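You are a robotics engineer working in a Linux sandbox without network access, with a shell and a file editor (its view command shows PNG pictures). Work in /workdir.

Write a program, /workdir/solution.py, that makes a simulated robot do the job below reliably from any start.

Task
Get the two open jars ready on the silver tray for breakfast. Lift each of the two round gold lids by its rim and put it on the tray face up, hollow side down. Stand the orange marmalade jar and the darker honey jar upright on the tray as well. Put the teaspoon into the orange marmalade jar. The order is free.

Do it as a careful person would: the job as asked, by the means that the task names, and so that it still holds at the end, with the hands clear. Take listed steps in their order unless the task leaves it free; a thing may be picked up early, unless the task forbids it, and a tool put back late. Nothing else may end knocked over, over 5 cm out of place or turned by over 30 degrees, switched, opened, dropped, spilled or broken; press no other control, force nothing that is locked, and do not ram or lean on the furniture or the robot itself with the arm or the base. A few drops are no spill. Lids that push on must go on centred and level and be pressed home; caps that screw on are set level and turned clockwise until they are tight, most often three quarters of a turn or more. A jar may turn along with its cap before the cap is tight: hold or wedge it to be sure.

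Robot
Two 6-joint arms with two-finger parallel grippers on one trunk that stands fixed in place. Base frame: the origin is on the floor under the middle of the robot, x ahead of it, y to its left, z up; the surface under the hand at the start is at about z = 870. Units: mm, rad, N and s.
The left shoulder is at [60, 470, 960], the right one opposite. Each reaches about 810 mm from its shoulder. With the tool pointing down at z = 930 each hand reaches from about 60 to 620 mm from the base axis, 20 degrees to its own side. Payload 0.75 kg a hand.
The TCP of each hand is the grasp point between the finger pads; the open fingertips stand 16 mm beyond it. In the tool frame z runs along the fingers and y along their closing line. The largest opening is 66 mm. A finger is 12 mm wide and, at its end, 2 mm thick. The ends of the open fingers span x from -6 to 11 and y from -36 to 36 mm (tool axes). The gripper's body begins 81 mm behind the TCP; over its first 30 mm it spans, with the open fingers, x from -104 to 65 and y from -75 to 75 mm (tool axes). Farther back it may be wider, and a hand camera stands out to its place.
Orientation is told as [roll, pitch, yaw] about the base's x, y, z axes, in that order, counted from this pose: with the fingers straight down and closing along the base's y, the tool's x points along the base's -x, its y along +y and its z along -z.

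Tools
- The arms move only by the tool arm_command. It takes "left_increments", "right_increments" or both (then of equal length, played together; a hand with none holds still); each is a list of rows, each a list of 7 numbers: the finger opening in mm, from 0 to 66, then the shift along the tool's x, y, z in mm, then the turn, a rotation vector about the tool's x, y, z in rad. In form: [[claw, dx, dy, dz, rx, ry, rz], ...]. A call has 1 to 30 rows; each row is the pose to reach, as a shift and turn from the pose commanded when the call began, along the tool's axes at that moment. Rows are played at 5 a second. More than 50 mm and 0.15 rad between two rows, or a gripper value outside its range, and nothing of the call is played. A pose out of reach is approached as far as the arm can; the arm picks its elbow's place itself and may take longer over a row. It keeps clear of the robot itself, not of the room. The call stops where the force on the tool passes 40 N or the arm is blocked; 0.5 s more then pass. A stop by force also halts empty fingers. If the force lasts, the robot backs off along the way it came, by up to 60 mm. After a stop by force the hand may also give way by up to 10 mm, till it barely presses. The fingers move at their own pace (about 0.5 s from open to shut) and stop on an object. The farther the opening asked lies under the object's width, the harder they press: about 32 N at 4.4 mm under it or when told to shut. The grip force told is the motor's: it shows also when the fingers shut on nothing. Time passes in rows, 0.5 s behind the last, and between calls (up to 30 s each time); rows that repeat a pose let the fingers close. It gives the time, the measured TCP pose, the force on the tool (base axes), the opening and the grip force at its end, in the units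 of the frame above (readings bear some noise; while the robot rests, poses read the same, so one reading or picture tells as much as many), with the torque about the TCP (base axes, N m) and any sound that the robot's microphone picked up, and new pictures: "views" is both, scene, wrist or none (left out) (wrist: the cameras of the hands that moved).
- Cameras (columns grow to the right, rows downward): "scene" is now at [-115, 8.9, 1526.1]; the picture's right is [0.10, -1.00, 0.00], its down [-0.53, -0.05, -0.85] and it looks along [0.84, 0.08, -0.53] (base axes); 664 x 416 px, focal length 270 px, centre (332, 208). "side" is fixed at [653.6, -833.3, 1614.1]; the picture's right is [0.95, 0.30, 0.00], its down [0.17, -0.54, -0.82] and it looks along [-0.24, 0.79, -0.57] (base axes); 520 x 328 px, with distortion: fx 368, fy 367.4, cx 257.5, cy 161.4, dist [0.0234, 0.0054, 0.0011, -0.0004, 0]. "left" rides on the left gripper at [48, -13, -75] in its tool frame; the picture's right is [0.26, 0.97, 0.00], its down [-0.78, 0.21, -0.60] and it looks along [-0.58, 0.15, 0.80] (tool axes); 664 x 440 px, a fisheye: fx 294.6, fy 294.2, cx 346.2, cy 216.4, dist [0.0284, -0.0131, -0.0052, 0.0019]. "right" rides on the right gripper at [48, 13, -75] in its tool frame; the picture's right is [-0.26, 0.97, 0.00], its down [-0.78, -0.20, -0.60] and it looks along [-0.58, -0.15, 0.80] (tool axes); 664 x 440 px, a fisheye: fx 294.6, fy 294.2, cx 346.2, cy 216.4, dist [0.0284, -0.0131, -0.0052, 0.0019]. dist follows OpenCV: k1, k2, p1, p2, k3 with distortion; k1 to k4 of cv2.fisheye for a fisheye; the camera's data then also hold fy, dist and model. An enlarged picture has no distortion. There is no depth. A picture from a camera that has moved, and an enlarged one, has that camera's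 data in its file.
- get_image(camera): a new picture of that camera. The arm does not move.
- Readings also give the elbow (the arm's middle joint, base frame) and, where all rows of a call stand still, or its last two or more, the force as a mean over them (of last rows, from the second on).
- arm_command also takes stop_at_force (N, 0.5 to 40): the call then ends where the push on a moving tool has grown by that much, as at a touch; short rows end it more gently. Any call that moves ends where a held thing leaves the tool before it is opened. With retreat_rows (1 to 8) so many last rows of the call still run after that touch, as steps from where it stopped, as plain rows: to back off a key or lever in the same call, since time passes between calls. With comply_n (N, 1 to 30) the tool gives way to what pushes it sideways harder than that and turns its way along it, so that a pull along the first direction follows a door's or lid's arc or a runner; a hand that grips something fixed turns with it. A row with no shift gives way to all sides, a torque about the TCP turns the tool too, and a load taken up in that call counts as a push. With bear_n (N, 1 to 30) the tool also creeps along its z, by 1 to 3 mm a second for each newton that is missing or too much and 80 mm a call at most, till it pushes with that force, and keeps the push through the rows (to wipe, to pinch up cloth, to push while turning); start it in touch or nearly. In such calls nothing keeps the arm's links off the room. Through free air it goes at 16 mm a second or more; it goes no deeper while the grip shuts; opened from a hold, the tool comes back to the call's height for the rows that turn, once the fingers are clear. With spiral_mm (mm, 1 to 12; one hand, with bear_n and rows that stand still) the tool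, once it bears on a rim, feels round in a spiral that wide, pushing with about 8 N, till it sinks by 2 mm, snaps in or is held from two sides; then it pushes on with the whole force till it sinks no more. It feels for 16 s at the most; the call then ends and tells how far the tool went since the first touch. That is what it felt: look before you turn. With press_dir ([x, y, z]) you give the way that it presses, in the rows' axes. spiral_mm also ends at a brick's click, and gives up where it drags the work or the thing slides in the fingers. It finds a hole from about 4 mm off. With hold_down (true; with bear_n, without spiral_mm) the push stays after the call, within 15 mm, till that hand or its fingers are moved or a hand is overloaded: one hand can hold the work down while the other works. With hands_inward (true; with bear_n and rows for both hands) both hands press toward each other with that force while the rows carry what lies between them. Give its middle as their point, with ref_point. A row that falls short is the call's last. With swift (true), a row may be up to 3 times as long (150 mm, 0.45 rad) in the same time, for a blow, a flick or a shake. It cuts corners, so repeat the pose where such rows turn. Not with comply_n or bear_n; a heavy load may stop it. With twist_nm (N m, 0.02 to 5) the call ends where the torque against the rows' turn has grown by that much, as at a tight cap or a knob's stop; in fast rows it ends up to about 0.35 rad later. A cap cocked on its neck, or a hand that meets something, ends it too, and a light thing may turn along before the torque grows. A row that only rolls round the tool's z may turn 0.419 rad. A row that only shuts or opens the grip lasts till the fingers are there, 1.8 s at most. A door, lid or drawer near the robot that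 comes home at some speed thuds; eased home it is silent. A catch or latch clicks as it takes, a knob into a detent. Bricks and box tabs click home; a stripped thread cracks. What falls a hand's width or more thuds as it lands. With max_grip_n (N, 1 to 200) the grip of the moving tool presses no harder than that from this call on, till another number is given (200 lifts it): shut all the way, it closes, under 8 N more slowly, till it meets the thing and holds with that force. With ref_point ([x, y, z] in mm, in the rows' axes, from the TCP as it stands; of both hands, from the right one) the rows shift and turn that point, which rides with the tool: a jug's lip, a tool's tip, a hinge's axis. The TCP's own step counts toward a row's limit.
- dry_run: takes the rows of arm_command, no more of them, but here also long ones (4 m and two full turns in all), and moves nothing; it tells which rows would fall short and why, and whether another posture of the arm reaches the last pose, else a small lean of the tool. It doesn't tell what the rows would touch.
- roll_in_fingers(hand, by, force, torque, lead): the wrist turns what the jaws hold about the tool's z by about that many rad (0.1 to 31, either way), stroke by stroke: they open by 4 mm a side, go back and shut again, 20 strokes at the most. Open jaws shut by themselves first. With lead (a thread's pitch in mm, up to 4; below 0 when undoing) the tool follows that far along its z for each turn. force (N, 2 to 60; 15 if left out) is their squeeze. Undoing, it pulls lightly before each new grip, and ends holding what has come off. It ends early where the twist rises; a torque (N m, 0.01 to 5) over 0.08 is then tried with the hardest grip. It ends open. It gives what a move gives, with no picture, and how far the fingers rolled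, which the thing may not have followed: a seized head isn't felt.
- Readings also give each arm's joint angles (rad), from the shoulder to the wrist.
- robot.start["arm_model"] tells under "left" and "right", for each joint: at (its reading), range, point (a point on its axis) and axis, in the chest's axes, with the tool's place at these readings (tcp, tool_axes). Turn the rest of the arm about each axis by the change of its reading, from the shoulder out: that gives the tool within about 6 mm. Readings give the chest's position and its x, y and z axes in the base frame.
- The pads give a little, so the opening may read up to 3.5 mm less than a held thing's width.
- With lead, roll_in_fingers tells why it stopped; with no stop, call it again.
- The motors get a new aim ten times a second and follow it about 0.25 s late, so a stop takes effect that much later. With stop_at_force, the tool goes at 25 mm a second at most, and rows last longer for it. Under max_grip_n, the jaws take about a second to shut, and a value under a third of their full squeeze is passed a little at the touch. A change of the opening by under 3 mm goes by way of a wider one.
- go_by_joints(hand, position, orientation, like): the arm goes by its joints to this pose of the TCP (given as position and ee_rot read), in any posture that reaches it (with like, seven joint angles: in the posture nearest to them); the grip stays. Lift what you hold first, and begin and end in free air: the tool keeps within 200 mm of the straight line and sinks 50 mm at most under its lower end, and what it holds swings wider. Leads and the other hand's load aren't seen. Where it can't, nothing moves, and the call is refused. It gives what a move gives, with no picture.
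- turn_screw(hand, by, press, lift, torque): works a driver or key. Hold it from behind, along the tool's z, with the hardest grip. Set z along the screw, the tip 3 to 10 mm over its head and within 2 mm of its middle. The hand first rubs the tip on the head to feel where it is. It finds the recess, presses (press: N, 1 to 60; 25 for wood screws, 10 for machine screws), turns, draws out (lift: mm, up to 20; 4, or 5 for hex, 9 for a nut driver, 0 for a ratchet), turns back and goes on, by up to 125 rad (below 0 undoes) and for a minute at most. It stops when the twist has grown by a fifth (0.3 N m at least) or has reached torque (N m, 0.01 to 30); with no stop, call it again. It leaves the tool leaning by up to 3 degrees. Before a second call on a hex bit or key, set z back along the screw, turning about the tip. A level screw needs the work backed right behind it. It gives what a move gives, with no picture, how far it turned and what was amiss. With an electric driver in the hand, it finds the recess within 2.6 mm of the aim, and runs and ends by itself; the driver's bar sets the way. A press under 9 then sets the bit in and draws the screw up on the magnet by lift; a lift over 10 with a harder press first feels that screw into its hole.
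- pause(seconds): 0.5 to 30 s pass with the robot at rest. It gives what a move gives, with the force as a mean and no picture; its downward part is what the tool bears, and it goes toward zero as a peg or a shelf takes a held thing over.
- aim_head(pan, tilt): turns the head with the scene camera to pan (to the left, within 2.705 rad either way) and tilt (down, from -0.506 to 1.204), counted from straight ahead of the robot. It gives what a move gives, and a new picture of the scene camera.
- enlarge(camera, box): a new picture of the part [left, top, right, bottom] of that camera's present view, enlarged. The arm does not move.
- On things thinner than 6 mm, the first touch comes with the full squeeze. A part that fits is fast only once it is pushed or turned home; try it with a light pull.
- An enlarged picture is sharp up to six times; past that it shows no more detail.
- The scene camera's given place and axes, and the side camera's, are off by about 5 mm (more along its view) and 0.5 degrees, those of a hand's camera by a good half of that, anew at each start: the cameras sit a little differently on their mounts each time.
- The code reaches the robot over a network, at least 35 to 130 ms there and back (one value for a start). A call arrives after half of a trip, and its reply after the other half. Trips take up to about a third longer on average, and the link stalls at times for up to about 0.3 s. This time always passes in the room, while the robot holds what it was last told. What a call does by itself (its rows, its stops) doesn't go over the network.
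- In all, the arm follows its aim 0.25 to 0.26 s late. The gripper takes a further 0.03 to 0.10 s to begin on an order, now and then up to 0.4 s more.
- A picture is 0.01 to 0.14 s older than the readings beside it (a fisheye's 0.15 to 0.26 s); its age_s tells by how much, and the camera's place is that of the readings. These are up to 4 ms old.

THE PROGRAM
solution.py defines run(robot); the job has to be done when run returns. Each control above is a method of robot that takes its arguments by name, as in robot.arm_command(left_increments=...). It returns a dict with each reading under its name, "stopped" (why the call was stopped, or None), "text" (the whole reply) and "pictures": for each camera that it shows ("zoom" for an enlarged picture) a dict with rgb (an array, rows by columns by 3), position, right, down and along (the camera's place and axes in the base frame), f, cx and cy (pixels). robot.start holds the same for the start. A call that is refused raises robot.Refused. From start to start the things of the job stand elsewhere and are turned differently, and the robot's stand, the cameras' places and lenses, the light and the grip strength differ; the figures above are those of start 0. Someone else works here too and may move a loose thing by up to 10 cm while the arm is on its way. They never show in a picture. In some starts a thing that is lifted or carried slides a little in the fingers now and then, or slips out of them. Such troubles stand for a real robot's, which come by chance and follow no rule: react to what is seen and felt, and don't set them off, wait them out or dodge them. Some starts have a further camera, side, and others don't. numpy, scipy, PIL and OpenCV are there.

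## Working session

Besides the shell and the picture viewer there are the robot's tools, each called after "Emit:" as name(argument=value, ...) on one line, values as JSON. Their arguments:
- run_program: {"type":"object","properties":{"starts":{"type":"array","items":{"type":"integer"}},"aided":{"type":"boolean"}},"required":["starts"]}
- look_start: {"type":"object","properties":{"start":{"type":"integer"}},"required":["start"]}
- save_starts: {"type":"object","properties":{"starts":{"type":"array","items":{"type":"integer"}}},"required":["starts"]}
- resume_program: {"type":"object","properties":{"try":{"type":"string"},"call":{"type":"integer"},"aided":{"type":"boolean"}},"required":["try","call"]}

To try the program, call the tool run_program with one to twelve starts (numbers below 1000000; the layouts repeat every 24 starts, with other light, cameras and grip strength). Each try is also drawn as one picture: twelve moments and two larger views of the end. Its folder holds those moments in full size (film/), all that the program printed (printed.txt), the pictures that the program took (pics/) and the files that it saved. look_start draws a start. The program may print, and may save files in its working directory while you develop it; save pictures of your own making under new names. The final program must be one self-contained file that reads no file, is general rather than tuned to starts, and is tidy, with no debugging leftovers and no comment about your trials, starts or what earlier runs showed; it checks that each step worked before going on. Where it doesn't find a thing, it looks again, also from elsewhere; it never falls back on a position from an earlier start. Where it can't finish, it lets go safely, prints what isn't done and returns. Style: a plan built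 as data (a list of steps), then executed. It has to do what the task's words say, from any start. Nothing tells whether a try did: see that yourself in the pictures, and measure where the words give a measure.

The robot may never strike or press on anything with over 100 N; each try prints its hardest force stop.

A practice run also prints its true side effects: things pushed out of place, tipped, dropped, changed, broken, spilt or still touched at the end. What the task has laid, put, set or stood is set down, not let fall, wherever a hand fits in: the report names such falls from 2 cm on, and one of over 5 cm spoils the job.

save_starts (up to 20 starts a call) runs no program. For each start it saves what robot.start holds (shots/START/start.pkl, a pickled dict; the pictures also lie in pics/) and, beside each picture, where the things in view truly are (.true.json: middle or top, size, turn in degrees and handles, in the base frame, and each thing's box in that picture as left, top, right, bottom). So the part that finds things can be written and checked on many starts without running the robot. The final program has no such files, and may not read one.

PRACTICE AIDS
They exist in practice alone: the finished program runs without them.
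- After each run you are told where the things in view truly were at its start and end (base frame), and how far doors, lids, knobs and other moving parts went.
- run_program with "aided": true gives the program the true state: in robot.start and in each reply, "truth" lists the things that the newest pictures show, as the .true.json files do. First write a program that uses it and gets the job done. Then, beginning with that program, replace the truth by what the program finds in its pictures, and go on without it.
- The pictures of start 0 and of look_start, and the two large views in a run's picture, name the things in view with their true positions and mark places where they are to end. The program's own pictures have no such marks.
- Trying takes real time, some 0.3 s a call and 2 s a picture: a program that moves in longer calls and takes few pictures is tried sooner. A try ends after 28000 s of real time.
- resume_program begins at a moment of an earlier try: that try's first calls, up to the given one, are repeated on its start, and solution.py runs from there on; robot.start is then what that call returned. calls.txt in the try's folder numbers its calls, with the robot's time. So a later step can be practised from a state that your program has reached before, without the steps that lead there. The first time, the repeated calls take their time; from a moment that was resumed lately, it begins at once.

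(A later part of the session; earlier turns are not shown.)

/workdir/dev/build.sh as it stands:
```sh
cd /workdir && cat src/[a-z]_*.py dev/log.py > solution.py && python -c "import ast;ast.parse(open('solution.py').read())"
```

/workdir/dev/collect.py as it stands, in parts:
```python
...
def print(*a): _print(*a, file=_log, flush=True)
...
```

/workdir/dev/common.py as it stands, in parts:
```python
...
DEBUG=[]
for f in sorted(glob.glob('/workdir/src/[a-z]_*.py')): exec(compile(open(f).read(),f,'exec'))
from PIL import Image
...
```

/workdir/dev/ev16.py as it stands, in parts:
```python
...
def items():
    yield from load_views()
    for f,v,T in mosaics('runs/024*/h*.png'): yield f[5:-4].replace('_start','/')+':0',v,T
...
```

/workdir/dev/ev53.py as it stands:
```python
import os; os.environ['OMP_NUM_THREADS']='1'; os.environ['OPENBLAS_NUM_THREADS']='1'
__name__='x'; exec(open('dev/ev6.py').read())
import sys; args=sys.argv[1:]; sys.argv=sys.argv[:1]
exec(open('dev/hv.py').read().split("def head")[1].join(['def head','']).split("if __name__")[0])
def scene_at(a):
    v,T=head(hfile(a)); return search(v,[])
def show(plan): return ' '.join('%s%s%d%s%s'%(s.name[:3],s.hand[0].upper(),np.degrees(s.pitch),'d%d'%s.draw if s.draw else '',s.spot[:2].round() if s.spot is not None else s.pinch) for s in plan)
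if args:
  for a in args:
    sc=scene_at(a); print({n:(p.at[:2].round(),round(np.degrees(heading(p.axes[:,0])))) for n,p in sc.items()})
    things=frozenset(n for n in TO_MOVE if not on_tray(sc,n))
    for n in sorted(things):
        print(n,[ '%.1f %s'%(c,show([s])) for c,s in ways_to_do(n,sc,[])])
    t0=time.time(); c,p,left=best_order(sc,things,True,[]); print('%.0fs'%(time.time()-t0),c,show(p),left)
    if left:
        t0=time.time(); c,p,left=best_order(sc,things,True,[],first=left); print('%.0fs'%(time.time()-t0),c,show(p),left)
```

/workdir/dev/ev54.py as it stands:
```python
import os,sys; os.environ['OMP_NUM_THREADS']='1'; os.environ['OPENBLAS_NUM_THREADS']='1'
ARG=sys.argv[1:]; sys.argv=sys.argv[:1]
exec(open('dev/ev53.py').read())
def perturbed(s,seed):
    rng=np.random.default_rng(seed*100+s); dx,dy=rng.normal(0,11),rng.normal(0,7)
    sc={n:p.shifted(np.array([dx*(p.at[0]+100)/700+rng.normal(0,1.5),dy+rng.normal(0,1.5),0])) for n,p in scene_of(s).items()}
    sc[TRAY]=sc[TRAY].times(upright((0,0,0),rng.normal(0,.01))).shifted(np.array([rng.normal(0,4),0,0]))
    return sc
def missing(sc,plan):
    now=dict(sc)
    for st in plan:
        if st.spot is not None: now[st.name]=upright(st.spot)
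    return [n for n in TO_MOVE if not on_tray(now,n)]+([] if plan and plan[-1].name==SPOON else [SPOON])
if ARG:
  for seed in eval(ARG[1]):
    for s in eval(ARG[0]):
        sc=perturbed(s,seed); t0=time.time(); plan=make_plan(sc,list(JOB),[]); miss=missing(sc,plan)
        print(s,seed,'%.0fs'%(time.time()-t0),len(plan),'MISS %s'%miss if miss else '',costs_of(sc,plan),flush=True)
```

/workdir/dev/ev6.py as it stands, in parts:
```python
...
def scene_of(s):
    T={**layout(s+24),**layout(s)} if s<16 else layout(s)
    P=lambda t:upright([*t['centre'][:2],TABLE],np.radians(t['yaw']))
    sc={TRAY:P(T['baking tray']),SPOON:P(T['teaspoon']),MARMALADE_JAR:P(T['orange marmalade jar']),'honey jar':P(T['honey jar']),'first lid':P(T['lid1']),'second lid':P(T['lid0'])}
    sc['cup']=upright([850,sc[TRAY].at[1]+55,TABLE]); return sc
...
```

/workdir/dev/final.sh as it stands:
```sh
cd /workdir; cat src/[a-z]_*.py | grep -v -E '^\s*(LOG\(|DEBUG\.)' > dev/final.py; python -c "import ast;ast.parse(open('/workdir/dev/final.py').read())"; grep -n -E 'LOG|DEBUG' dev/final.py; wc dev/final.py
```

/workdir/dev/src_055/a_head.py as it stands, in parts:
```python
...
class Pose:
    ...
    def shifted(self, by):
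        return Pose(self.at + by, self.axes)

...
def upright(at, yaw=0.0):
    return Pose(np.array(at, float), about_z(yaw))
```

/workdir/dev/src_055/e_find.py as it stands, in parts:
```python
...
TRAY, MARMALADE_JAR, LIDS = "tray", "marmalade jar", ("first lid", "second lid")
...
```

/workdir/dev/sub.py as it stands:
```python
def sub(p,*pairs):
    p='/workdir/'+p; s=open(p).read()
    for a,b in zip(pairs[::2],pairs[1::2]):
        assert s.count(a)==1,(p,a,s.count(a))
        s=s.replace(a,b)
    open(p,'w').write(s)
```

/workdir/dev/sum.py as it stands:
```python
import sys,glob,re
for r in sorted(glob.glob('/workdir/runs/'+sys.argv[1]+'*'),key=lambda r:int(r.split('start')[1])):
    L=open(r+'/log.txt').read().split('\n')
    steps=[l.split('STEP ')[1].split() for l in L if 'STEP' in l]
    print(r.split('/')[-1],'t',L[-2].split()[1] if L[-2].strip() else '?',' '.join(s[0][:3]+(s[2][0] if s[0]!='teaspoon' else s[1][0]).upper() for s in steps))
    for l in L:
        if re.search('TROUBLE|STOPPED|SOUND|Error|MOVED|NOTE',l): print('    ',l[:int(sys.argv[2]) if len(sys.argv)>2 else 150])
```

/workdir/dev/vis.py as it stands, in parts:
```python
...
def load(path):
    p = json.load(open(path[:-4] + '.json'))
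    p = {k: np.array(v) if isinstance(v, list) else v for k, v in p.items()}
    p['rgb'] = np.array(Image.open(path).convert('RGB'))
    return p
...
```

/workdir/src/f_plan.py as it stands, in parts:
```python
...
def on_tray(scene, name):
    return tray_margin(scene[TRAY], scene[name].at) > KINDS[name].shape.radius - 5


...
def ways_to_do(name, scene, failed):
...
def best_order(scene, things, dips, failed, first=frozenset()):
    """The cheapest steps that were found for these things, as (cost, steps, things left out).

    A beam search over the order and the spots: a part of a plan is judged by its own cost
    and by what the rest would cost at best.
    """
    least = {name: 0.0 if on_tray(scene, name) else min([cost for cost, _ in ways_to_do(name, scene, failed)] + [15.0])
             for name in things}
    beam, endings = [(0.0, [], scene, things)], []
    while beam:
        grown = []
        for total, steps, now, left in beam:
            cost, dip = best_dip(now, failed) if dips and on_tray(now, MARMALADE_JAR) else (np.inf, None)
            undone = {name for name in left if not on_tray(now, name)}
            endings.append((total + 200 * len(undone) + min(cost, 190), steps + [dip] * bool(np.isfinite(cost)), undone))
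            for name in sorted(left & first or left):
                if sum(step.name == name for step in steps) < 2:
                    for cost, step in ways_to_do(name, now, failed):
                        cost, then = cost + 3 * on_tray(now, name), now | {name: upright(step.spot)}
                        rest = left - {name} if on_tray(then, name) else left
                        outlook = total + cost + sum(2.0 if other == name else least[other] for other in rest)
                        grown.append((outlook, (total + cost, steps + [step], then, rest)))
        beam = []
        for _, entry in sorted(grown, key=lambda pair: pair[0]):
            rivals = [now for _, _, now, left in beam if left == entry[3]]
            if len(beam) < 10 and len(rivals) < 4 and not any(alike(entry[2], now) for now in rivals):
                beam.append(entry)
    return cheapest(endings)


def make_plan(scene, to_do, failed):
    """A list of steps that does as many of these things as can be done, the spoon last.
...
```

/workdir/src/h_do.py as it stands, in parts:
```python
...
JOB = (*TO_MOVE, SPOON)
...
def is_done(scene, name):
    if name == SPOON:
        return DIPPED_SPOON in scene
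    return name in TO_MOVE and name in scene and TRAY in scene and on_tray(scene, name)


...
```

```bash
cd /workdir && python - <<'E'
exec(open('dev/sub.py').read())
sub('src/f_plan.py',
'''    and by what the rest would cost at best.
    """
    least = {name: 0.0 if on_tray(scene, name) else min([cost for cost, _ in ways_to_do(name, scene, failed)] + [15.0])
             for name in things}
''','''    and by what the rest would have cost before its last step.
    """
''',
'''            for name in sorted(left & first or left):
                if sum(step.name == name for step in steps) < 2:
                    for cost, step in ways_to_do(name, now, failed):
                        cost, then = cost + 3 * on_tray(now, name), now | {name: upright(step.spot)}
                        rest = left - {name} if on_tray(then, name) else left
                        outlook = total + cost + sum(2.0 if other == name else least[other] for other in rest)
                        grown.append((outlook, (total + cost, steps + [step], then, rest)))
''','''            ways = {name: ways_to_do(name, now, failed) for name in left if sum(step.name == name for step in steps) < 2}
            least = {name: min([cost for cost, _ in ways.get(name, [])] + [40.0]) for name in undone}
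            for name in sorted(set(ways) & first or ways):
                for cost, step in ways[name]:
                    cost, then = cost + 3 * on_tray(now, name), now | {name: upright(step.spot)}
                    rest = left - {name} if on_tray(then, name) else left
                    outlook = total + cost + sum(2.0 if other == name else least[other] for other in rest & undone)
                    grown.append((outlook, (total + cost, steps + [step], then, rest)))
''')
E
cat > dev/mkscenes.py <<'E'
import sys; sys.argv=sys.argv[:1]
exec(open('dev/ev53.py').read())
out={}
for f in sorted(glob.glob('runs/05[0-6]_start*/h007.pkl')):
    r,s=f.split('/')[1].split('_start'); sc=scene_at(f'{r}:{s}:7')
    if all(n in sc for n in (TRAY,*JOB)): out[r,int(s)]={n:(p.at,p.axes) for n,p in sc.items()}
pickle.dump(out,open('dev/scenes.pkl','wb')); print(len(out))
E
python dev/mkscenes.py; sed -i "s#glob.glob('/workdir/src/\[a-z\]_\*.py')#glob.glob(os.environ.get('SRC','/workdir/src')+'/[a-z]_*.py')#" dev/common.py; head -3 dev/common.py
cat > dev/ev55.py <<'E'
import sys; A=sys.argv[1:]; sys.argv=sys.argv[:1]
exec(open('dev/ev54.py').read())
S=pickle.load(open('dev/scenes.pkl','rb')); _bo=best_order; got=[]
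def best_order(*a,**k):
    r=_bo(*a,**k); got.append(r[0]); return r
for (r,s),sc in S.items():
    if s%24 not in eval(A[0]): continue
    sc={n:Pose(*p) for n,p in sc.items()}; got.clear(); t0=time.time(); plan=make_plan(sc,list(JOB),[]); miss=missing(sc,plan)
    print('%2d %s:%d %.0fs n%d cost %.1f'%(s%24,r,s,time.time()-t0,len(plan),min(got)),'MISS %s'%miss if miss else '',flush=True)
E
H="[23,2,3,12,15,8,19,6]"; (SRC=/workdir/dev/src_055 timeout 560 python dev/ev55.py $H > dev/o1.txt &) ; timeout 500 python dev/ev55.py $H > dev/o2.txt; paste <(cat dev/o1.txt) <(cut -d' ' -f3- dev/o2.txt) | sort -n
```

```text
75
import sys,pickle,glob,os,time
DEBUG=[]
for f in sorted(glob.glob(os.environ.get('SRC','/workdir/src')+'/[a-z]_*.py')): exec(compile(open(f).read(),f,'exec'))
Still running in the background as job /tmp/bash_jobs.1000/6d2ee17e15c2 (pid 15709).
```

```bash
cd /workdir; cat /tmp/bash_jobs.1000/6d2ee17e15c2/rc 2>/dev/null; pgrep -af ev55; paste <(cat dev/o1.txt) <(cut -d' ' -f3- dev/o2.txt) | sort -n
```

```text
0
 2 050:98 20s n6 cost 57.4 	050:98 16s n6 cost 36.4 
 2 051:98 20s n6 cost 58.0 	051:98 16s n6 cost 36.7 
 2 053:122 17s n5 cost 38.8 	053:122 16s n5 cost 38.9 
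 2 055:146 15s n5 cost 36.9 	055:146 21s n5 cost 36.9 
 2 056:146 16s n5 cost 36.9 	
 3 050:99 24s n6 cost 26.7 	050:99 27s n6 cost 26.7 
 3 052:99 23s n6 cost 26.6 	052:99 26s n6 cost 26.6 
 3 053:123 20s n6 cost 23.6 	053:123 20s n6 cost 23.6 
 3 054:123 24s n6 cost 30.8 	054:123 30s n6 cost 30.8 
 3 055:147 25s n6 cost 30.1 	
 6 050:102 12s n6 cost 34.3 	050:102 13s n6 cost 34.3 
 6 053:126 11s n6 cost 29.5 	053:126 12s n6 cost 29.5 
 6 055:150 12s n6 cost 31.9 	
 8 050:104 17s n6 cost 29.3 	050:104 18s n5 cost 30.2 
 8 053:128 14s n6 cost 34.5 	053:128 20s n6 cost 37.0 
 8 055:152 19s n6 cost 31.6 	
12 051:108 19s n5 cost 23.6 	23s n5 cost 23.5 
12 053:132 16s n5 cost 18.0 	18s n5 cost 17.1 
15 051:111 15s n6 cost 21.5 	15s n6 cost 21.0 
15 052:111 16s n6 cost 21.5 	16s n6 cost 21.0 
15 054:135 15s n6 cost 22.3 	15s n6 cost 21.7 
19 052:115 13s n6 cost 47.1 	10s n5 cost 25.7 
19 054:139 14s n5 cost 19.1 	13s n5 cost 18.3 
23 050:95 18s n5 cost 40.5 	17s n5 cost 40.5 
23 052:119 18s n5 cost 42.7 	17s n5 cost 42.7 
23 052:95 18s n5 cost 40.5 	17s n5 cost 40.5 
23 053:119 19s n5 cost 42.7 	17s n5 cost 42.7 
23 054:143 22s n6 cost 56.8 	36s n6 cost 41.1 
23 055:143 20s n6 cost 56.8 	19s n6 cost 41.0 
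23 056:143 40s n4 cost 220.8 MISS ['second lid']	
```

```bash
cd /workdir && cat > dev/ev56.py <<'E'
import sys; A=sys.argv[1:]; sys.argv=sys.argv[:1]
exec(open('dev/ev54.py').read())
_bo=best_order; got=[]
def best_order(*a,**k):
    r=_bo(*a,**k); got.append(r[0]); return r
def go(tag,sc):
    got.clear(); t0=time.time(); plan=make_plan(sc,[n for n in JOB if not is_done(sc,n)],[]); miss=missing(sc,plan)
    print(tag,'%.0fs cost %.1f'%(time.time()-t0,min(got)),'MISS %s'%miss if miss else '',show(plan),flush=True)
for a in A:
    if ':' in a: go(a,scene_at(a))
    else:
        s,dx,dy,tx=map(int,a.split(','))
        sc={n:p.shifted(np.array([dx*(p.at[0]+100)/700,dy,0])) for n,p in scene_of(s).items()}; sc[TRAY]=sc[TRAY].shifted(np.array([tx,0,0]))
        go(a,sc)
E
(timeout 540 python dev/ev56.py 056:143:7 055:147:104 055:152:7 055:150:7 23,20,-12,0 23,20,-12,-7 23,25,-5,0 23,10,-16,4 23,28,-16,-4 23,15,-10,-8 23,15,-10,8 > dev/o1.txt &) ; timeout 540 python dev/ev56.py 2,20,-12,0 2,20,-12,-7 2,25,-5,0 2,10,-16,4 2,28,-16,-4 3,25,-12,0 3,25,12,0 12,25,12,0 19,25,14,0 8,25,14,0 20,25,14,0 > dev/o2.txt; sleep 20; cat dev/o1.txt dev/o2.txt | cut -c1-220
```

```text
056:143:7 18s cost 41.9  firR25[ 565. -161.] honR55[ 664. -185.] secL25[405.  40.] secR25[ 483. -193.] marL65d30[492. -80.] teaL0-51
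055:147:104 14s cost 15.8  marL65[525. -40.] marR55[ 586. -274.] teaR0-51
055:152:7 20s cost 28.7  firL25[525. 272.] secL35[569. 118.] honR75[499.  76.] marL55d30[610. 216.] teaL0-51
055:150:7 11s cost 31.9  firR25[ 564. -160.] honR45[ 636. -243.] secL35[365. -80.] marL65[534. -21.] secR25[ 538. -245.] teaL0-51
23,20,-12,0 26s cost 47.6  firL25[445.  40.] firR35[ 578. -138.] honR55[ 664. -190.] secR12[ 496. -185.] marL75d60[491. -87.] teaL0-51
23,20,-12,-7 27s cost 47.1  firL25[365.  40.] firR25[ 571. -138.] honR55[ 657. -190.] marL75d60[484. -87.] secR25[ 490. -199.] teaL0-51
23,25,-5,0 34s cost 46.3  firL25[365. -40.] firR35[ 583. -145.] honR65[ 683. -168.] secR25[ 501. -178.] marL75d60[496. -80.] teaL0-51
23,10,-16,4 25s cost 42.2  firR45[611. -84.] marL75d30[485. -91.] secR25[ 491. -203.] honR45[ 631. -195.] teaL0-51
23,28,-16,-4 14s cost 50.8  honR65[ 682. -179.] secR25[ 527. -173.] firL25[445.  40.] firR35[ 594. -114.] marL75d60[495. -91.] teaL0-51
2,20,-12,0 15s cost 36.0  secR25[ 586. -179.] honR65[ 684. -199.] firL25[365. -40.] marL75[535. -93.] firR25[ 501. -203.] teaR8-51
2,20,-12,-7 15s cost 35.4  secR25[ 579. -179.] marL75[542. -93.] firL25[365. -40.] firR25[ 495. -189.] honR55[ 676. -213.] teaR8-51
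2,25,-5,0 16s cost 37.0  honR65[ 689. -192.] firL25[365. -40.] firR35[ 591. -172.] secR25[ 507. -182.] marL75d30[512. -84.] teaR8-51
2,10,-16,4 16s cost 36.8  secR25[ 581. -183.] honR55[ 677. -217.] firL25[365. -40.] marL75[515. -96.] firR25[ 481. -206.] teaR8-51
2,28,-16,-4 15s cost 45.7  honR65[ 701. -217.] secR25[ 534. -181.] firL45[497. -94.] marL75d60[ 365. -160.] marR55[ 608. -114.] teaR8-51
3,25,-12,0 24s cost 36.0  firR25[ 556. -199.] secR25[ 542. -395.] honR65d90[ 640. -423.] marL65d30[ 365. -160.] marR45[ 626. -269.] teaR0-51
3,25,12,0 21s cost 43.5  firR25[ 556. -175.] secR25[ 542. -371.] honR65d90[ 640. -399.] marL75[565. -40.] marR55[ 654. -161.] teaR0-51
12,25,12,0 18s cost 26.7  firR25[ 522. -316.] secR25[ 632. -388.] marR75d60[ 731. -362.] honR55d60[ 506. -414.] teaR0-51
19,25,14,0 13s cost 29.9  firL25[504. 160.] secR25[365. -40.] secL35[588. 118.] honR65[504.  62.] marL65[672. 174.] teaL0-51
8,25,14,0 21s cost 32.5  firL25[556. 235.] secL35[556.  95.] honR45[365.   0.] marL65d60[626. 305.] honL45[612. 165.] teaL0-51
20,25,14,0 12s cost 31.2  firL25[537. 171.] marL55[649. 163.] secR35[365. -80.] secL25[453. 153.] honR65[486.  71.] teaL0-51
```

```bash
cd /workdir && sh dev/build.sh && cp -r src dev/src_057 && python -c "import ast;ast.parse(open('solution.py').read())"
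```

```text
(no output)
```

Emit:
run_program(starts=[143,154,155,156,157,158,159,160,161,162,163,164], aided=true)

```text
start 143: the program ran to its end; ended at 378 s after 207 calls; force stops 0; side effects: none; picture: runs/057_start143/film.png
truly, at the start (base frame, mm): lid middle [470.0, 149.0, 877.0], turned -180.0 degrees; baking tray middle [586.0, -125.0, 879.0], turned 3.0 degrees; lid middle [470.0, -371.0, 877.0], turned -180.0 degrees; honey jar middle [667.0, -487.0, 918.0], turned -66.0 degrees; orange marmalade jar middle [706.0, 170.0, 921.0], turned 79.0 degrees; teaspoon middle [338.0, 113.0, 877.0], turned -152.0 degrees
truly, at the end (base frame, mm): lid middle [479.0, -191.0, 881.0], turned 142.0 degrees; baking tray middle [586.0, -125.0, 879.0], turned 3.0 degrees; lid middle [555.0, -150.0, 881.0], turned -160.0 degrees; honey jar middle [649.0, -174.0, 922.0], turned -40.0 degrees; orange marmalade jar middle [472.0, -79.0, 925.0], turned 49.0 degrees; teaspoon middle [477.0, -81.0, 943.0], turned 166.0 degrees; hob power key middle [399.0, -875.0, 874.0], slid to -0.0 (shut 0.0, open 2.0); hob minus key middle [399.0, -915.0, 874.0], slid to -0.0 (shut 0.0, open 2.0)
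truly, parts that move: hob power key slides from 0 (shut) to 2 (open) mm: -0 at the start, -0 to -0 on the way, -0 at the end; hob minus key slides from 0 (shut) to 2 (open) mm: -0 at the start, -0 to -0 on the way, -0 at the end; island upper wide drawer slides from 0 (shut) to 430 (open) mm: 0 at the start, 0 to 0 on the way, 0 at the end
Lids and jars are on the tray, the teaspoon is in the marmalade.

start 154: the program ran to its end; ended at 367 s after 199 calls; force stops 0; side effects: none; picture: runs/057_start154/film.png
truly, at the start (base frame, mm): lid middle [470.0, 355.0, 877.0], turned -180.0 degrees; baking tray middle [571.0, 110.0, 879.0], turned -87.0 degrees; lid middle [470.0, -165.0, 877.0], turned -180.0 degrees; honey jar middle [653.0, -224.0, 918.0], turned 177.0 degrees; orange marmalade jar middle [638.0, 389.0, 921.0], turned -83.0 degrees; teaspoon middle [321.0, 130.0, 877.0], turned 21.0 degrees
truly, at the end (base frame, mm): lid middle [546.0, 132.0, 881.0], turned 162.0 degrees; baking tray middle [571.0, 110.0, 879.0], turned -87.0 degrees; lid middle [520.0, 1.0, 881.0], turned -171.0 degrees; honey jar middle [601.0, 1.0, 922.0], turned -165.0 degrees; orange marmalade jar middle [632.0, 190.0, 925.0], turned -100.0 degrees; teaspoon middle [635.0, 185.0, 943.0], turned 109.0 degrees; hob power key middle [399.0, -875.0, 874.0], slid to -0.0 (shut 0.0, open 2.0); hob minus key middle [399.0, -915.0, 874.0], slid to -0.0 (shut 0.0, open 2.0)
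truly, parts that move: hob power key slides from 0 (shut) to 2 (open) mm: -0 at the start, -0 to -0 on the way, -0 at the end; hob minus key slides from 0 (shut) to 2 (open) mm: -0 at the start, -0 to -0 on the way, -0 at the end; island upper wide drawer slides from 0 (shut) to 430 (open) mm: 0 at the start, 0 to 0 on the way, 0 at the end
Lids and jars are on the tray, the teaspoon is in the marmalade.

start 155: the program ran to its end; ended at 349 s after 188 calls; force stops 0; side effects: none; picture: runs/057_start155/film.png
truly, at the start (base frame, mm): lid middle [470.0, 175.0, 877.0], turned 180.0 degrees; baking tray middle [560.0, -85.0, 879.0], turned -90.0 degrees; lid middle [470.0, -345.0, 877.0], turned 180.0 degrees; honey jar middle [699.0, -341.0, 918.0], turned -30.0 degrees; orange marmalade jar middle [697.0, 243.0, 921.0], turned 43.0 degrees; teaspoon middle [348.0, 69.0, 877.0], turned 50.0 degrees
truly, at the end (base frame, mm): lid middle [507.0, 20.0, 881.0], turned 170.0 degrees; baking tray middle [560.0, -85.0, 879.0], turned -90.0 degrees; lid middle [523.0, -159.0, 881.0], turned -164.0 degrees; honey jar middle [588.0, -78.0, 922.0], turned -9.0 degrees; orange marmalade jar middle [600.0, 23.0, 925.0], turned 23.0 degrees; teaspoon middle [605.0, 17.0, 944.0], turned 110.0 degrees; hob power key middle [399.0, -875.0, 874.0], slid to -0.0 (shut 0.0, open 2.0); hob minus key middle [399.0, -915.0, 874.0], slid to -0.0 (shut 0.0, open 2.0)
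truly, parts that move: hob power key slides from 0 (shut) to 2 (open) mm: -0 at the start, -0 to -0 on the way, -0 at the end; hob minus key slides from 0 (shut) to 2 (open) mm: -0 at the start, -0 to -0 on the way, -0 at the end; island upper wide drawer slides from 0 (shut) to 430 (open) mm: 0 at the start, 0 to 0 on the way, 0 at the end
Lids and jars are on the tray, the teaspoon is in the marmalade.

start 156: the program ran to its end; ended at 381 s after 198 calls; force stops 0; side effects: none; picture: runs/057_start156/film.png
truly, at the start (base frame, mm): lid middle [470.0, -118.0, 877.0], turned -180.0 degrees; baking tray middle [594.0, -372.0, 879.0], turned -1.0 degrees; lid middle [470.0, -638.0, 877.0], turned -180.0 degrees; honey jar middle [704.0, -616.0, 918.0], turned 159.0 degrees; orange marmalade jar middle [695.0, -158.0, 921.0], turned 154.0 degrees; teaspoon middle [286.0, -182.0, 877.0], turned 91.0 degrees
truly, at the end (base frame, mm): lid middle [498.0, -326.0, 881.0], turned 158.0 degrees; baking tray middle [594.0, -372.0, 879.0], turned -1.0 degrees; lid middle [468.0, -427.0, 881.0], turned -152.0 degrees; honey jar middle [717.0, -376.0, 922.0], turned 178.0 degrees; orange marmalade jar middle [570.0, -419.0, 925.0], turned 140.0 degrees; teaspoon middle [578.0, -423.0, 945.0], turned -172.0 degrees
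truly, parts that move: island upper wide drawer slides from 0 (shut) to 430 (open) mm: 0 at the start, 0 to 0 on the way, 0 at the end
Lids and jars are on the tray, the teaspoon is in the marmalade.

start 157: the program ran to its end; ended at 451 s after 245 calls; force stops 0; side effects: none; picture: runs/057_start157/film.png
truly, at the start (base frame, mm): lid middle [520.0, 392.0, 877.0], turned -180.0 degrees; baking tray middle [610.0, 132.0, 879.0], turned -90.0 degrees; lid middle [520.0, -128.0, 877.0], turned -180.0 degrees; honey jar middle [630.0, -176.0, 918.0], turned -96.0 degrees; orange marmalade jar middle [631.0, 509.0, 921.0], turned 145.0 degrees; teaspoon middle [389.0, 226.0, 877.0], turned -112.0 degrees
truly, at the end (base frame, mm): lid middle [582.0, 157.0, 881.0], turned 158.0 degrees; baking tray middle [610.0, 132.0, 879.0], turned -90.0 degrees; lid middle [548.0, 241.0, 881.0], turned -131.0 degrees; honey jar middle [545.0, 24.0, 922.0], turned -80.0 degrees; orange marmalade jar middle [655.0, 237.0, 925.0], turned 115.0 degrees; teaspoon middle [662.0, 239.0, 944.0], turned -158.0 degrees
truly, parts that move: island upper wide drawer slides from 0 (shut) to 430 (open) mm: 0 at the start, 0 to 0 on the way, 0 at the end
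Lids and jars are on the tray, the teaspoon is in the marmalade.

start 158: the program ran to its end; ended at 318 s after 173 calls; force stops 0; side effects: none; picture: runs/057_start158/film.png
truly, at the start (base frame, mm): lid middle [470.0, 342.0, 877.0], turned -180.0 degrees; baking tray middle [560.0, 82.0, 879.0], turned -90.0 degrees; lid middle [470.0, -178.0, 877.0], turned -180.0 degrees; honey jar middle [656.0, -287.0, 918.0], turned 75.0 degrees; orange marmalade jar middle [688.0, 419.0, 921.0], turned -5.0 degrees; teaspoon middle [324.0, 110.0, 877.0], turned -96.0 degrees
truly, at the end (base frame, mm): lid middle [533.0, 109.0, 881.0], turned 160.0 degrees; baking tray middle [560.0, 82.0, 879.0], turned -90.0 degrees; lid middle [503.0, -25.0, 881.0], turned -167.0 degrees; honey jar middle [596.0, -36.0, 922.0], turned 97.0 degrees; orange marmalade jar middle [623.0, 161.0, 925.0], turned -29.0 degrees; teaspoon middle [631.0, 159.0, 944.0], turned -174.0 degrees; hob power key middle [399.0, -875.0, 874.0], slid to -0.0 (shut 0.0, open 2.0); hob minus key middle [399.0, -915.0, 874.0], slid to -0.0 (shut 0.0, open 2.0)
truly, parts that move: hob power key slides from 0 (shut) to 2 (open) mm: -0 at the start, -0 to -0 on the way, -0 at the end; hob minus key slides from 0 (shut) to 2 (open) mm: -0 at the start, -0 to -0 on the way, -0 at the end; island upper wide drawer slides from 0 (shut) to 430 (open) mm: 0 at the start, 0 to 0 on the way, 0 at the end
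Lids and jars are on the tray, the teaspoon is in the marmalade.

start 159: the program ran to its end; ended at 356 s after 191 calls; force stops 0; side effects: none; picture: runs/057_start159/film.png
truly, at the start (base frame, mm): lid middle [470.0, 477.0, 877.0], turned -180.0 degrees; baking tray middle [560.0, 217.0, 879.0], turned -90.0 degrees; lid middle [470.0, -43.0, 877.0], turned -180.0 degrees; honey jar middle [601.0, -125.0, 918.0], turned -55.0 degrees; orange marmalade jar middle [689.0, 482.0, 921.0], turned -39.0 degrees; teaspoon middle [339.0, 337.0, 877.0], turned 58.0 degrees
truly, at the end (base frame, mm): lid middle [531.0, 244.0, 881.0], turned 154.0 degrees; baking tray middle [560.0, 217.0, 879.0], turned -90.0 degrees; lid middle [591.0, 106.0, 881.0], turned -164.0 degrees; honey jar middle [502.0, 107.0, 922.0], turned -35.0 degrees; orange marmalade jar middle [607.0, 316.0, 925.0], turned -57.0 degrees; teaspoon middle [617.0, 313.0, 945.0], turned 135.0 degrees; hob power key middle [399.0, -875.0, 874.0], slid to -0.0 (shut 0.0, open 2.0); hob minus key middle [399.0, -915.0, 874.0], slid to -0.0 (shut 0.0, open 2.0)
truly, parts that move: hob power key slides from 0 (shut) to 2 (open) mm: -0 at the start, -0 to -0 on the way, -0 at the end; hob minus key slides from 0 (shut) to 2 (open) mm: -0 at the start, -0 to -0 on the way, -0 at the end; island upper wide drawer slides from 0 (shut) to 430 (open) mm: 0 at the start, 0 to 0 on the way, 0 at the end
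Lids and jars are on the tray, the teaspoon is in the marmalade.

start 160: the program ran to its end; ended at 441 s after 232 calls; force stops 0; side effects: none; picture: runs/057_start160/film.png
truly, at the start (base frame, mm): lid middle [520.0, 405.0, 877.0], turned -180.0 degrees; baking tray middle [610.0, 145.0, 879.0], turned -90.0 degrees; lid middle [520.0, -115.0, 877.0], turned -180.0 degrees; honey jar middle [719.0, -130.0, 918.0], turned -118.0 degrees; orange marmalade jar middle [727.0, 416.0, 921.0], turned 5.0 degrees; teaspoon middle [397.0, 328.0, 877.0], turned -106.0 degrees
truly, at the end (base frame, mm): lid middle [557.0, 139.0, 881.0], turned 153.0 degrees; baking tray middle [610.0, 145.0, 879.0], turned -90.0 degrees; lid middle [560.0, 259.0, 881.0], turned -127.0 degrees; honey jar middle [563.0, 31.0, 922.0], turned -100.0 degrees; orange marmalade jar middle [660.0, 161.0, 925.0], turned -15.0 degrees; teaspoon middle [671.0, 161.0, 945.0], turned -180.0 degrees; hob power key middle [449.0, -825.0, 874.0], slid to -0.0 (shut 0.0, open 2.0); hob minus key middle [449.0, -865.0, 874.0], slid to -0.0 (shut 0.0, open 2.0); hob plus key middle [449.0, -905.0, 874.0], slid to -0.0 (shut 0.0, open 2.0)
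truly, parts that move: hob power key slides from 0 (shut) to 2 (open) mm: -0 at the start, -0 to -0 on the way, -0 at the end; hob minus key slides from 0 (shut) to 2 (open) mm: -0 at the start, -0 to -0 on the way, -0 at the end; island upper wide drawer slides from 0 (shut) to 430 (open) mm: 0 at the start, 0 to 0 on the way, 0 at the end; hob plus key slides from 0 (shut) to 2 (open) mm: -0 at the start, -0 to -0 on the way, -0 at the end
Lids and jars are on the tray, the teaspoon is in the marmalade.

start 161: the program ran to its end; ended at 392 s after 225 calls; force stops 0; side effects: none; picture: runs/057_start161/film.png
truly, at the start (base frame, mm): lid middle [470.0, 158.0, 877.0], turned 180.0 degrees; baking tray middle [569.0, -108.0, 879.0], turned 88.0 degrees; lid middle [470.0, -362.0, 877.0], turned 180.0 degrees; honey jar middle [650.0, -368.0, 918.0], turned 165.0 degrees; orange marmalade jar middle [645.0, 266.0, 921.0], turned 33.0 degrees; teaspoon middle [332.0, -14.0, 877.0], turned 24.0 degrees
truly, at the end (base frame, mm): lid middle [514.0, 1.0, 881.0], turned 180.0 degrees; baking tray middle [569.0, -108.0, 879.0], turned 88.0 degrees; lid middle [510.0, -219.0, 881.0], turned -166.0 degrees; honey jar middle [612.0, -225.0, 922.0], turned 179.0 degrees; orange marmalade jar middle [508.0, -101.0, 925.0], turned -3.0 degrees; teaspoon middle [509.0, -92.0, 945.0], turned -98.0 degrees
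truly, parts that move: island upper wide drawer slides from 0 (shut) to 430 (open) mm: 0 at the start, 0 to 0 on the way, 0 at the end
Lids and jars are on the tray, the teaspoon is in the marmalade.

start 162: the program ran to its end; ended at 516 s after 289 calls; force stops 0; side effects: none; picture: runs/057_start162/film.png
truly, at the start (base frame, mm): lid middle [470.0, 405.0, 877.0], turned -180.0 degrees; baking tray middle [560.0, 145.0, 879.0], turned -90.0 degrees; lid middle [470.0, -115.0, 877.0], turned -180.0 degrees; honey jar middle [585.0, -166.0, 918.0], turned 41.0 degrees; orange marmalade jar middle [568.0, 417.0, 921.0], turned 58.0 degrees; teaspoon middle [328.0, 232.0, 877.0], turned 17.0 degrees
truly, at the end (base frame, mm): lid middle [510.0, 140.0, 881.0], turned 152.0 degrees; baking tray middle [560.0, 145.0, 879.0], turned -90.0 degrees; lid middle [517.0, 262.0, 881.0], turned -130.0 degrees; honey jar middle [498.0, 29.0, 922.0], turned 60.0 degrees; orange marmalade jar middle [608.0, 221.0, 925.0], turned 42.0 degrees; teaspoon middle [615.0, 219.0, 943.0], turned 138.0 degrees; hob power key middle [399.0, -875.0, 874.0], slid to -0.0 (shut 0.0, open 2.0); hob minus key middle [399.0, -915.0, 874.0], slid to -0.0 (shut 0.0, open 2.0)
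truly, parts that move: hob power key slides from 0 (shut) to 2 (open) mm: -0 at the start, -0 to -0 on the way, -0 at the end; hob minus key slides from 0 (shut) to 2 (open) mm: -0 at the start, -0 to -0 on the way, -0 at the end; island upper wide drawer slides from 0 (shut) to 430 (open) mm: 0 at the start, 0 to 0 on the way, 0 at the end
Lids and jars are on the tray, the teaspoon is in the marmalade.

start 163: the program ran to its end; ended at 444 s after 244 calls; force stops 0; side effects: none; picture: runs/057_start163/film.png
truly, at the start (base frame, mm): lid middle [470.0, 390.0, 877.0], turned -180.0 degrees; baking tray middle [591.0, 104.0, 879.0], turned 0.0 degrees; lid middle [470.0, -130.0, 877.0], turned -180.0 degrees; honey jar middle [547.0, -251.0, 918.0], turned 58.0 degrees; orange marmalade jar middle [572.0, 347.0, 921.0], turned -107.0 degrees; teaspoon middle [344.0, 84.0, 877.0], turned -86.0 degrees
truly, at the end (base frame, mm): lid middle [484.0, 144.0, 881.0], turned 153.0 degrees; baking tray middle [596.0, 104.0, 879.0], turned -1.0 degrees; lid middle [481.0, 52.0, 881.0], turned -169.0 degrees; honey jar middle [557.0, 51.0, 922.0], turned 79.0 degrees; orange marmalade jar middle [612.0, 156.0, 925.0], turned -126.0 degrees; teaspoon middle [617.0, 164.0, 945.0], turned -116.0 degrees; hob power key middle [399.0, -825.0, 874.0], slid to -0.0 (shut 0.0, open 2.0); hob minus key middle [399.0, -865.0, 874.0], slid to -0.0 (shut 0.0, open 2.0); hob plus key middle [399.0, -905.0, 874.0], slid to -0.0 (shut 0.0, open 2.0)
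truly, parts that move: hob power key slides from 0 (shut) to 2 (open) mm: -0 at the start, -0 to -0 on the way, -0 at the end; hob minus key slides from 0 (shut) to 2 (open) mm: -0 at the start, -0 to -0 on the way, -0 at the end; hob plus key slides from 0 (shut) to 2 (open) mm: -0 at the start, -0 to -0 on the way, -0 at the end; island upper wide drawer slides from 0 (shut) to 430 (open) mm: 0 at the start, 0 to 0 on the way, 0 at the end
Lids and jars are on the tray, the teaspoon is in the marmalade.

start 164: the program ran to its end; ended at 309 s after 169 calls; force stops 0; side effects: none; picture: runs/057_start164/film.png
truly, at the start (base frame, mm): lid middle [470.0, 402.0, 877.0], turned -180.0 degrees; baking tray middle [543.0, 131.0, 879.0], turned 3.0 degrees; lid middle [470.0, -118.0, 877.0], turned -180.0 degrees; honey jar middle [555.0, -164.0, 918.0], turned -79.0 degrees; orange marmalade jar middle [661.0, 397.0, 921.0], turned 60.0 degrees; teaspoon middle [345.0, 365.0, 877.0], turned 63.0 degrees
truly, at the end (base frame, mm): lid middle [448.0, 146.0, 881.0], turned 149.0 degrees; baking tray middle [543.0, 131.0, 879.0], turned 3.0 degrees; lid middle [413.0, 72.0, 881.0], turned -163.0 degrees; honey jar middle [492.0, 78.0, 922.0], turned -59.0 degrees; orange marmalade jar middle [628.0, 171.0, 925.0], turned 41.0 degrees; teaspoon middle [635.0, 167.0, 944.0], turned 125.0 degrees; hob power key middle [399.0, -875.0, 874.0], slid to -0.0 (shut 0.0, open 2.0); hob minus key middle [399.0, -915.0, 874.0], slid to -0.0 (shut 0.0, open 2.0)
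truly, parts that move: hob power key slides from 0 (shut) to 2 (open) mm: -0 at the start, -0 to -0 on the way, -0 at the end; hob minus key slides from 0 (shut) to 2 (open) mm: -0 at the start, -0 to -0 on the way, -0 at the end; island upper wide drawer slides from 0 (shut) to 430 (open) mm: 0 at the start, 0 to 0 on the way, 0 at the end
Lids and jars are on the tray, the teaspoon is in the marmalade.
```

```bash
cd /workdir; python dev/sum.py 057 170 | grep -v NOTE
```

```text
057_start143 t 378 firR honR secL secR marL teaL
     189   340 MOVED teaspoon [338.0, 113.0, 877.0] -> [340.0, 111.0, 877.0] yaw -152.0 -> -151.0 tilt 5
     197   357 MOVED orange marmalade jar [468.0, -78.0, 925.0] -> [472.0, -79.0, 925.0] yaw 51.0 -> 49.0 tilt 0
057_start154 t 367 firL marL secR honR teaL teaL
     151   280 STOPPED stopped in row 20 (left hand): the held thing left the tool; the commanded pose is now the measured one
     155   287 TROUBLE the left arm was stopped: stopped in row 20 (left hand): the held thing left the tool; the commanded pose is now the measured one
057_start155 t 349 firR secL marL marL honR teaL
      80   148 STOPPED stopped in row 7 (left hand): the held thing left the tool; the commanded pose is now the measured one
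      84   156 TROUBLE the left arm was stopped: stopped in row 7 (left hand): the held thing left the tool; the commanded pose is now the measured one
057_start156 t 380 secR honR marR firR teaR teaR
     153   292 TROUBLE the teaspoon is not in the right hand
057_start157 t 451 secL honR firR honR firL marL marL teaL
      52    97 STOPPED stopped in row 7 (right hand): the held thing left the tool; the commanded pose is now the measured one
      56   105 TROUBLE the right arm was stopped: stopped in row 7 (right hand): the held thing left the tool; the commanded pose is now the measured one
     134   248 MOVED lid0 [389.0, -5.0, 877.0] -> [385.0, -7.0, 877.0] yaw -162.0 -> -161.0 tilt 0
     169   308 STOPPED stopped in row 7 (left hand): the held thing left the tool; the commanded pose is now the measured one
     173   315 TROUBLE the left arm was stopped: stopped in row 7 (left hand): the held thing left the tool; the commanded pose is now the measured one
057_start158 t 318 secL marL firR honR teaL
057_start159 t 356 secL marL firL honR teaL
057_start160 t 441 marL honR secR secL firL teaL teaL
     186   348 MOVED teaspoon [397.0, 328.0, 877.0] -> [400.0, 246.0, 877.0] yaw -106.0 -> -103.0 tilt 13
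     190   354 TROUBLE the left hand does not see the teaspoon where it was
057_start161 t 392 honR firR secL marL marL teaR teaR
     111   187 STOPPED stopped in row 8 (left hand): the held thing left the tool; the commanded pose is now the measured one
     115   195 TROUBLE the left arm was stopped: stopped in row 8 (left hand): the held thing left the tool; the commanded pose is now the measured one
     175   300 MOVED teaspoon [332.0, -14.0, 877.0] -> [332.0, -12.0, 877.0] yaw 24.0 -> 23.0 tilt 5
     180   308 TROUBLE the teaspoon is not in the right hand
057_start162 t 515 firL honR secR secL marL teaL teaL teaL
     186   327 MOVED teaspoon [328.0, 232.0, 877.0] -> [346.0, 256.0, 877.0] yaw 17.0 -> 17.0 tilt 0
     200   344 STOPPED stopped in row 6 (left hand): the held thing left the tool; the commanded pose is now the measured one
     204   351 TROUBLE the left arm was stopped: stopped in row 6 (left hand): the held thing left the tool; the commanded pose is now the measured one
     240   424 STOPPED stopped in row 18 (left hand): the held thing left the tool; the commanded pose is now the measured one
     244   431 TROUBLE the left arm was stopped: stopped in row 18 (left hand): the held thing left the tool; the commanded pose is now the measured one
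057_start163 t 444 firL secR honR marL teaL teaL teaL
     164   284 STOPPED stopped in row 10 (left hand): the held thing left the tool; the commanded pose is now the measured one
     168   291 TROUBLE the left arm was stopped: stopped in row 10 (left hand): the held thing left the tool; the commanded pose is now the measured one
     197   348 STOPPED stopped in row 14 (left hand): the held thing left the tool; the commanded pose is now the measured one
     197   348 SOUND heard: thud
     201   356 TROUBLE the left arm was stopped: stopped in row 14 (left hand): the held thing left the tool; the commanded pose is now the measured one
     227   407 MOVED lid1 [481.0, 141.0, 881.0] -> [484.0, 144.0, 881.0] yaw 154.0 -> 153.0 tilt 0
057_start164 t 309 secL honR marL firR teaL
```

```bash
cd /workdir && sh dev/final.sh && python - <<'E'
import ast,re,collections
src=open('dev/final.py').read(); tree=ast.parse(src)
words=collections.Counter(re.findall(r'[A-Za-z_][A-Za-z_0-9]*',src))
defs=set()
for n in ast.walk(tree):
    if isinstance(n,(ast.FunctionDef,ast.ClassDef)): defs.add(n.name)
    if isinstance(n,ast.Name) and isinstance(n.ctx,ast.Store): defs.add(n.id)
    if isinstance(n,ast.arg): defs.add(n.arg)
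    if isinstance(n,ast.alias): defs.add(n.asname or n.name)
print('used once:',[d for d in defs if words[d]<2])
for f in ast.walk(tree):
    if isinstance(f,ast.FunctionDef):
        st={n.id for n in ast.walk(f) if isinstance(n,ast.Name) and isinstance(n.ctx,ast.Store)}|{a.arg for a in f.args.args}
        ld={n.id for n in ast.walk(f) if isinstance(n,ast.Name) and isinstance(n.ctx,ast.Load)}
        if st-ld-{'_','self'}: print(f.name,st-ld-{'_'})
for i,l in enumerate(src.split('\n'),1):
    if len(l)>120: print(i,len(l),l.strip()[:100])
print(re.findall(r'open\(|pickle|truth|start \d|trial',src))
E
for s in 154 162 163; do awk '/STEP teaspoon/{p=1} p' runs/057_start$s/log.txt | grep -E "STEP|gripped|spoon left|lifted|pair" | cut -c1-130; done
```

```text
 1503  8951 72039 dev/final.py
used once: ['run', 'inverse']
169 121 return np.array([UPPER_ARM, FOREARM, HAND_LENGTH]) / 1000 * np.sin(np.cumsum(joints[[1, 2, 4]]) + [U
345 121 self.end_move(self.robot.go_by_joints(hand=self.hand, position=aim.at.tolist(), orientation=orientat
470 121 step = np.linalg.solve(weighted @ jacobian + np.diag(spread ** -2), weighted @ wanted - so_far / spr
477 125 lines = [np.outer(np.arange(-np.floor(half / step), np.floor(half / step) + 1) * step, way) for way,
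688 127 return closed(np.maximum(kind.colour(colours), ramp(edginess(colours), 0.02, 0.07)), np.clip(4 * vie
705 121 return found.pose if kind is CUP or (found.visible > 0.5 and found.support > (0.35 if kind.glass els
859 122 SPOON_PITCHES, SPOON_PINCHES = {0: 0, 8: 2, -8: 3, 16: 8}, {-51: 0, -38: 2, -25: 4, -12: 7, 0: 12}  
978 135 return np.vstack([held, *(pose.place(OPEN_HAND) for pose in poses[1:])]), held + lifted(step, poses[
1003 126 if not overtaxed(step.hand, grasp_pose(step, drawn_in(longer, foot))) and np.isfinite(taking_cost(lo
1035 124 cost = strain(hand, pose.place([WRIST])) + shortfall(room(pose.place(PINCHING_HAND), scene, SPOON, w
1044 134 poses = [dip_pose(step, spoon_in_hand(step).place(TIP), foot + height * UP) for step in steps for he
1055 127 return cheapest((cost + step.doubt(failed) + dips[hand], step) for hand in HANDS for cost, step in s
1106 129 for draw, skew, (rank, pitch) in itertools.product(DRAWS if kind.glass else (0,), (0.0, 0.5, -0.5), 
1143 121 endings.append((total + 200 * len(undone) + min(cost, 190), steps + [dip] * bool(np.isfinite(cost)),
1144 121 ways = {name: ways_to_do(name, now, failed) for name in left if sum(step.name == name for step in st
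1224 133 cover = sample(np.maximum(kind.colour(colours), 0.3 * tinged(colours)), core).sum() / max(sample(vie
1253 123 pose, score = match(view, mask, SPOON_PATTERN, [pose], grid((pose.axes[:, 0], 15, 3), (pose.axes[:, 
1393 122 """Looks at the jar with the empty hand, last from where it will pass the bowl through the mouth; re
1503 127 print("Not done: " + ", ".join(missing) if missing else "Lids and jars are on the tray, the teaspoon
[]
122   217 STEP teaspoon left 0 0.0 0.0 -51
144   256   spoon gripped err [ 1.5 -0.5  2.2] deg [-0.1 -0.6 -0. ] w 8.6 F [ 5.3 -0.7  0.8] q [-1.01, 0.3, 1.75, 0.0, 1.07, -1.43
145   258   look spoon lifted true [321.0, 130.0] foot [865.0, 916.0] tilt 15 yaw 21.0
148   267   pair 0.20 tilt 74 [-6.  -1.  16.2] true [686.0, 145.0] foot [1029.0, 1148.0] tilt 129 yaw -17.0
155   287   look spoon left true [319.0, 128.0] foot [870.0, 884.0] tilt 1 yaw 23.0
160   294 STEP teaspoon left 0 0.0 0.0 -51
181   331   spoon gripped err [0.5 0.1 4.2] deg [-0.  -0.5  0.2] w 8.4 F [4.4 0.1 0.1] q [-1.01, 0.31, 1.74, 0.0, 1.08, -1.47]
182   333   look spoon lifted true [319.0, 129.0] foot [898.0, 913.0] tilt 1 yaw 23.0
185   343   pair 0.58 tilt 74 [ 3.  1. 16.] true [643.0, 171.0] foot [1012.0, 1154.0] tilt 78 yaw 103.0
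193   356   look spoon left true [635.0, 185.0] foot [873.0, 1013.0] tilt 73 yaw 109.0
173   297 STEP teaspoon left 0 0.0 0.0 -51
199   342   spoon gripped err [  0.8   0.4 -13.1] deg [ 0.1 -0.6  0.2] w 7.5 F [ 4.5 -1.1  0.8] q [-0.81, 0.06, 2.12, -0.0, 0.95, 
204   351   look spoon left true [363.0, 259.0] foot [869.0, 885.0] tilt 5 yaw 21.0
209   357 STEP teaspoon left 0 0.0 0.0 -51
231   399   spoon gripped err [0.3 1.2 3.2] deg [ 0.  -0.5  0.1] w 7.9 F [ 0.6 -1.3  0.4] q [-0.7, 0.11, 2.05, -0.0, 0.97, -0.99]
232   401   look spoon lifted true [361.0, 260.0] foot [870.0, 919.0] tilt 14 yaw 19.0
236   412   pair 0.34 tilt 74 [ 3. -2. 16.] true [653.0, 186.0] foot [1017.0, 1154.0] tilt 113 yaw -15.0
244   431   look spoon left true [359.0, 242.0] foot [866.0, 889.0] tilt 18 yaw 30.0
249   437 STEP teaspoon left 0 0.0 0.0 -38
270   478   spoon gripped err [ 0.7 -0.3  2.8] deg [-0. -1.  0.] w 6.8 F [ 3.3 -0.3  0.9] q [-0.72, 0.16, 1.98, 0.0, 0.98, -1.14]
271   480   look spoon lifted true [357.0, 243.0] foot [893.0, 919.0] tilt 18 yaw 29.0
275   491   pair 1.24 tilt 72 [ 3.  1. 16.] true [619.0, 202.0] foot [1014.0, 1153.0] tilt 74 yaw 142.0
283   504   look spoon left true [615.0, 219.0] foot [875.0, 1011.0] tilt 70 yaw 138.0
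138   235 STEP teaspoon left 0 0.0 0.0 -51
162   280   spoon gripped err [ 0.2  1.  -3.4] deg [-0.  -0.7 -0.3] w 8.2 F [-0.8 -1.  -0.4] q [-0.88, 0.37, 1.64, 0.0, 1.11, 0.61
163   282   look spoon lifted true [343.0, 84.0] foot [896.0, 913.0] tilt 2 yaw -86.0
168   291   look spoon left true [348.0, 97.0] foot [867.0, 888.0] tilt 13 yaw -86.0
173   299 STEP teaspoon left 0 0.0 0.0 -51
194   340   spoon gripped err [-0.6  0.9  4.5] deg [ 0.  -0.4 -0.2] w 7.5 F [-1.6 -0.1 -1. ] q [-0.87, 0.36, 1.66, -0.0, 1.11, 0.5
195   342   look spoon lifted true [348.0, 97.0] foot [894.0, 917.0] tilt 15 yaw -85.0
201   356   look spoon left true [388.0, 22.0] foot [865.0, 907.0] tilt 12 yaw -110.0
207   366 STEP teaspoon left 8 0.0 0.0 -51
226   405   spoon gripped err [-1.5 -6.4 10. ] deg [-1.  -0.5  1.2] w 17.2 F [11.2 -1.4  0.4] q [-0.83, 0.67, 1.12, 0.19, 1.27, 0.
227   407   look spoon lifted true [392.0, 21.0] foot [880.0, 924.0] tilt 13 yaw -111.0
230   416   pair 1.17 tilt 79 [17.1  1.  10.9] true [635.0, 160.0] foot [1024.0, 1167.0] tilt 94 yaw -100.0
238   431   look spoon left true [617.0, 164.0] foot [874.0, 1016.0] tilt 91 yaw -116.0
```

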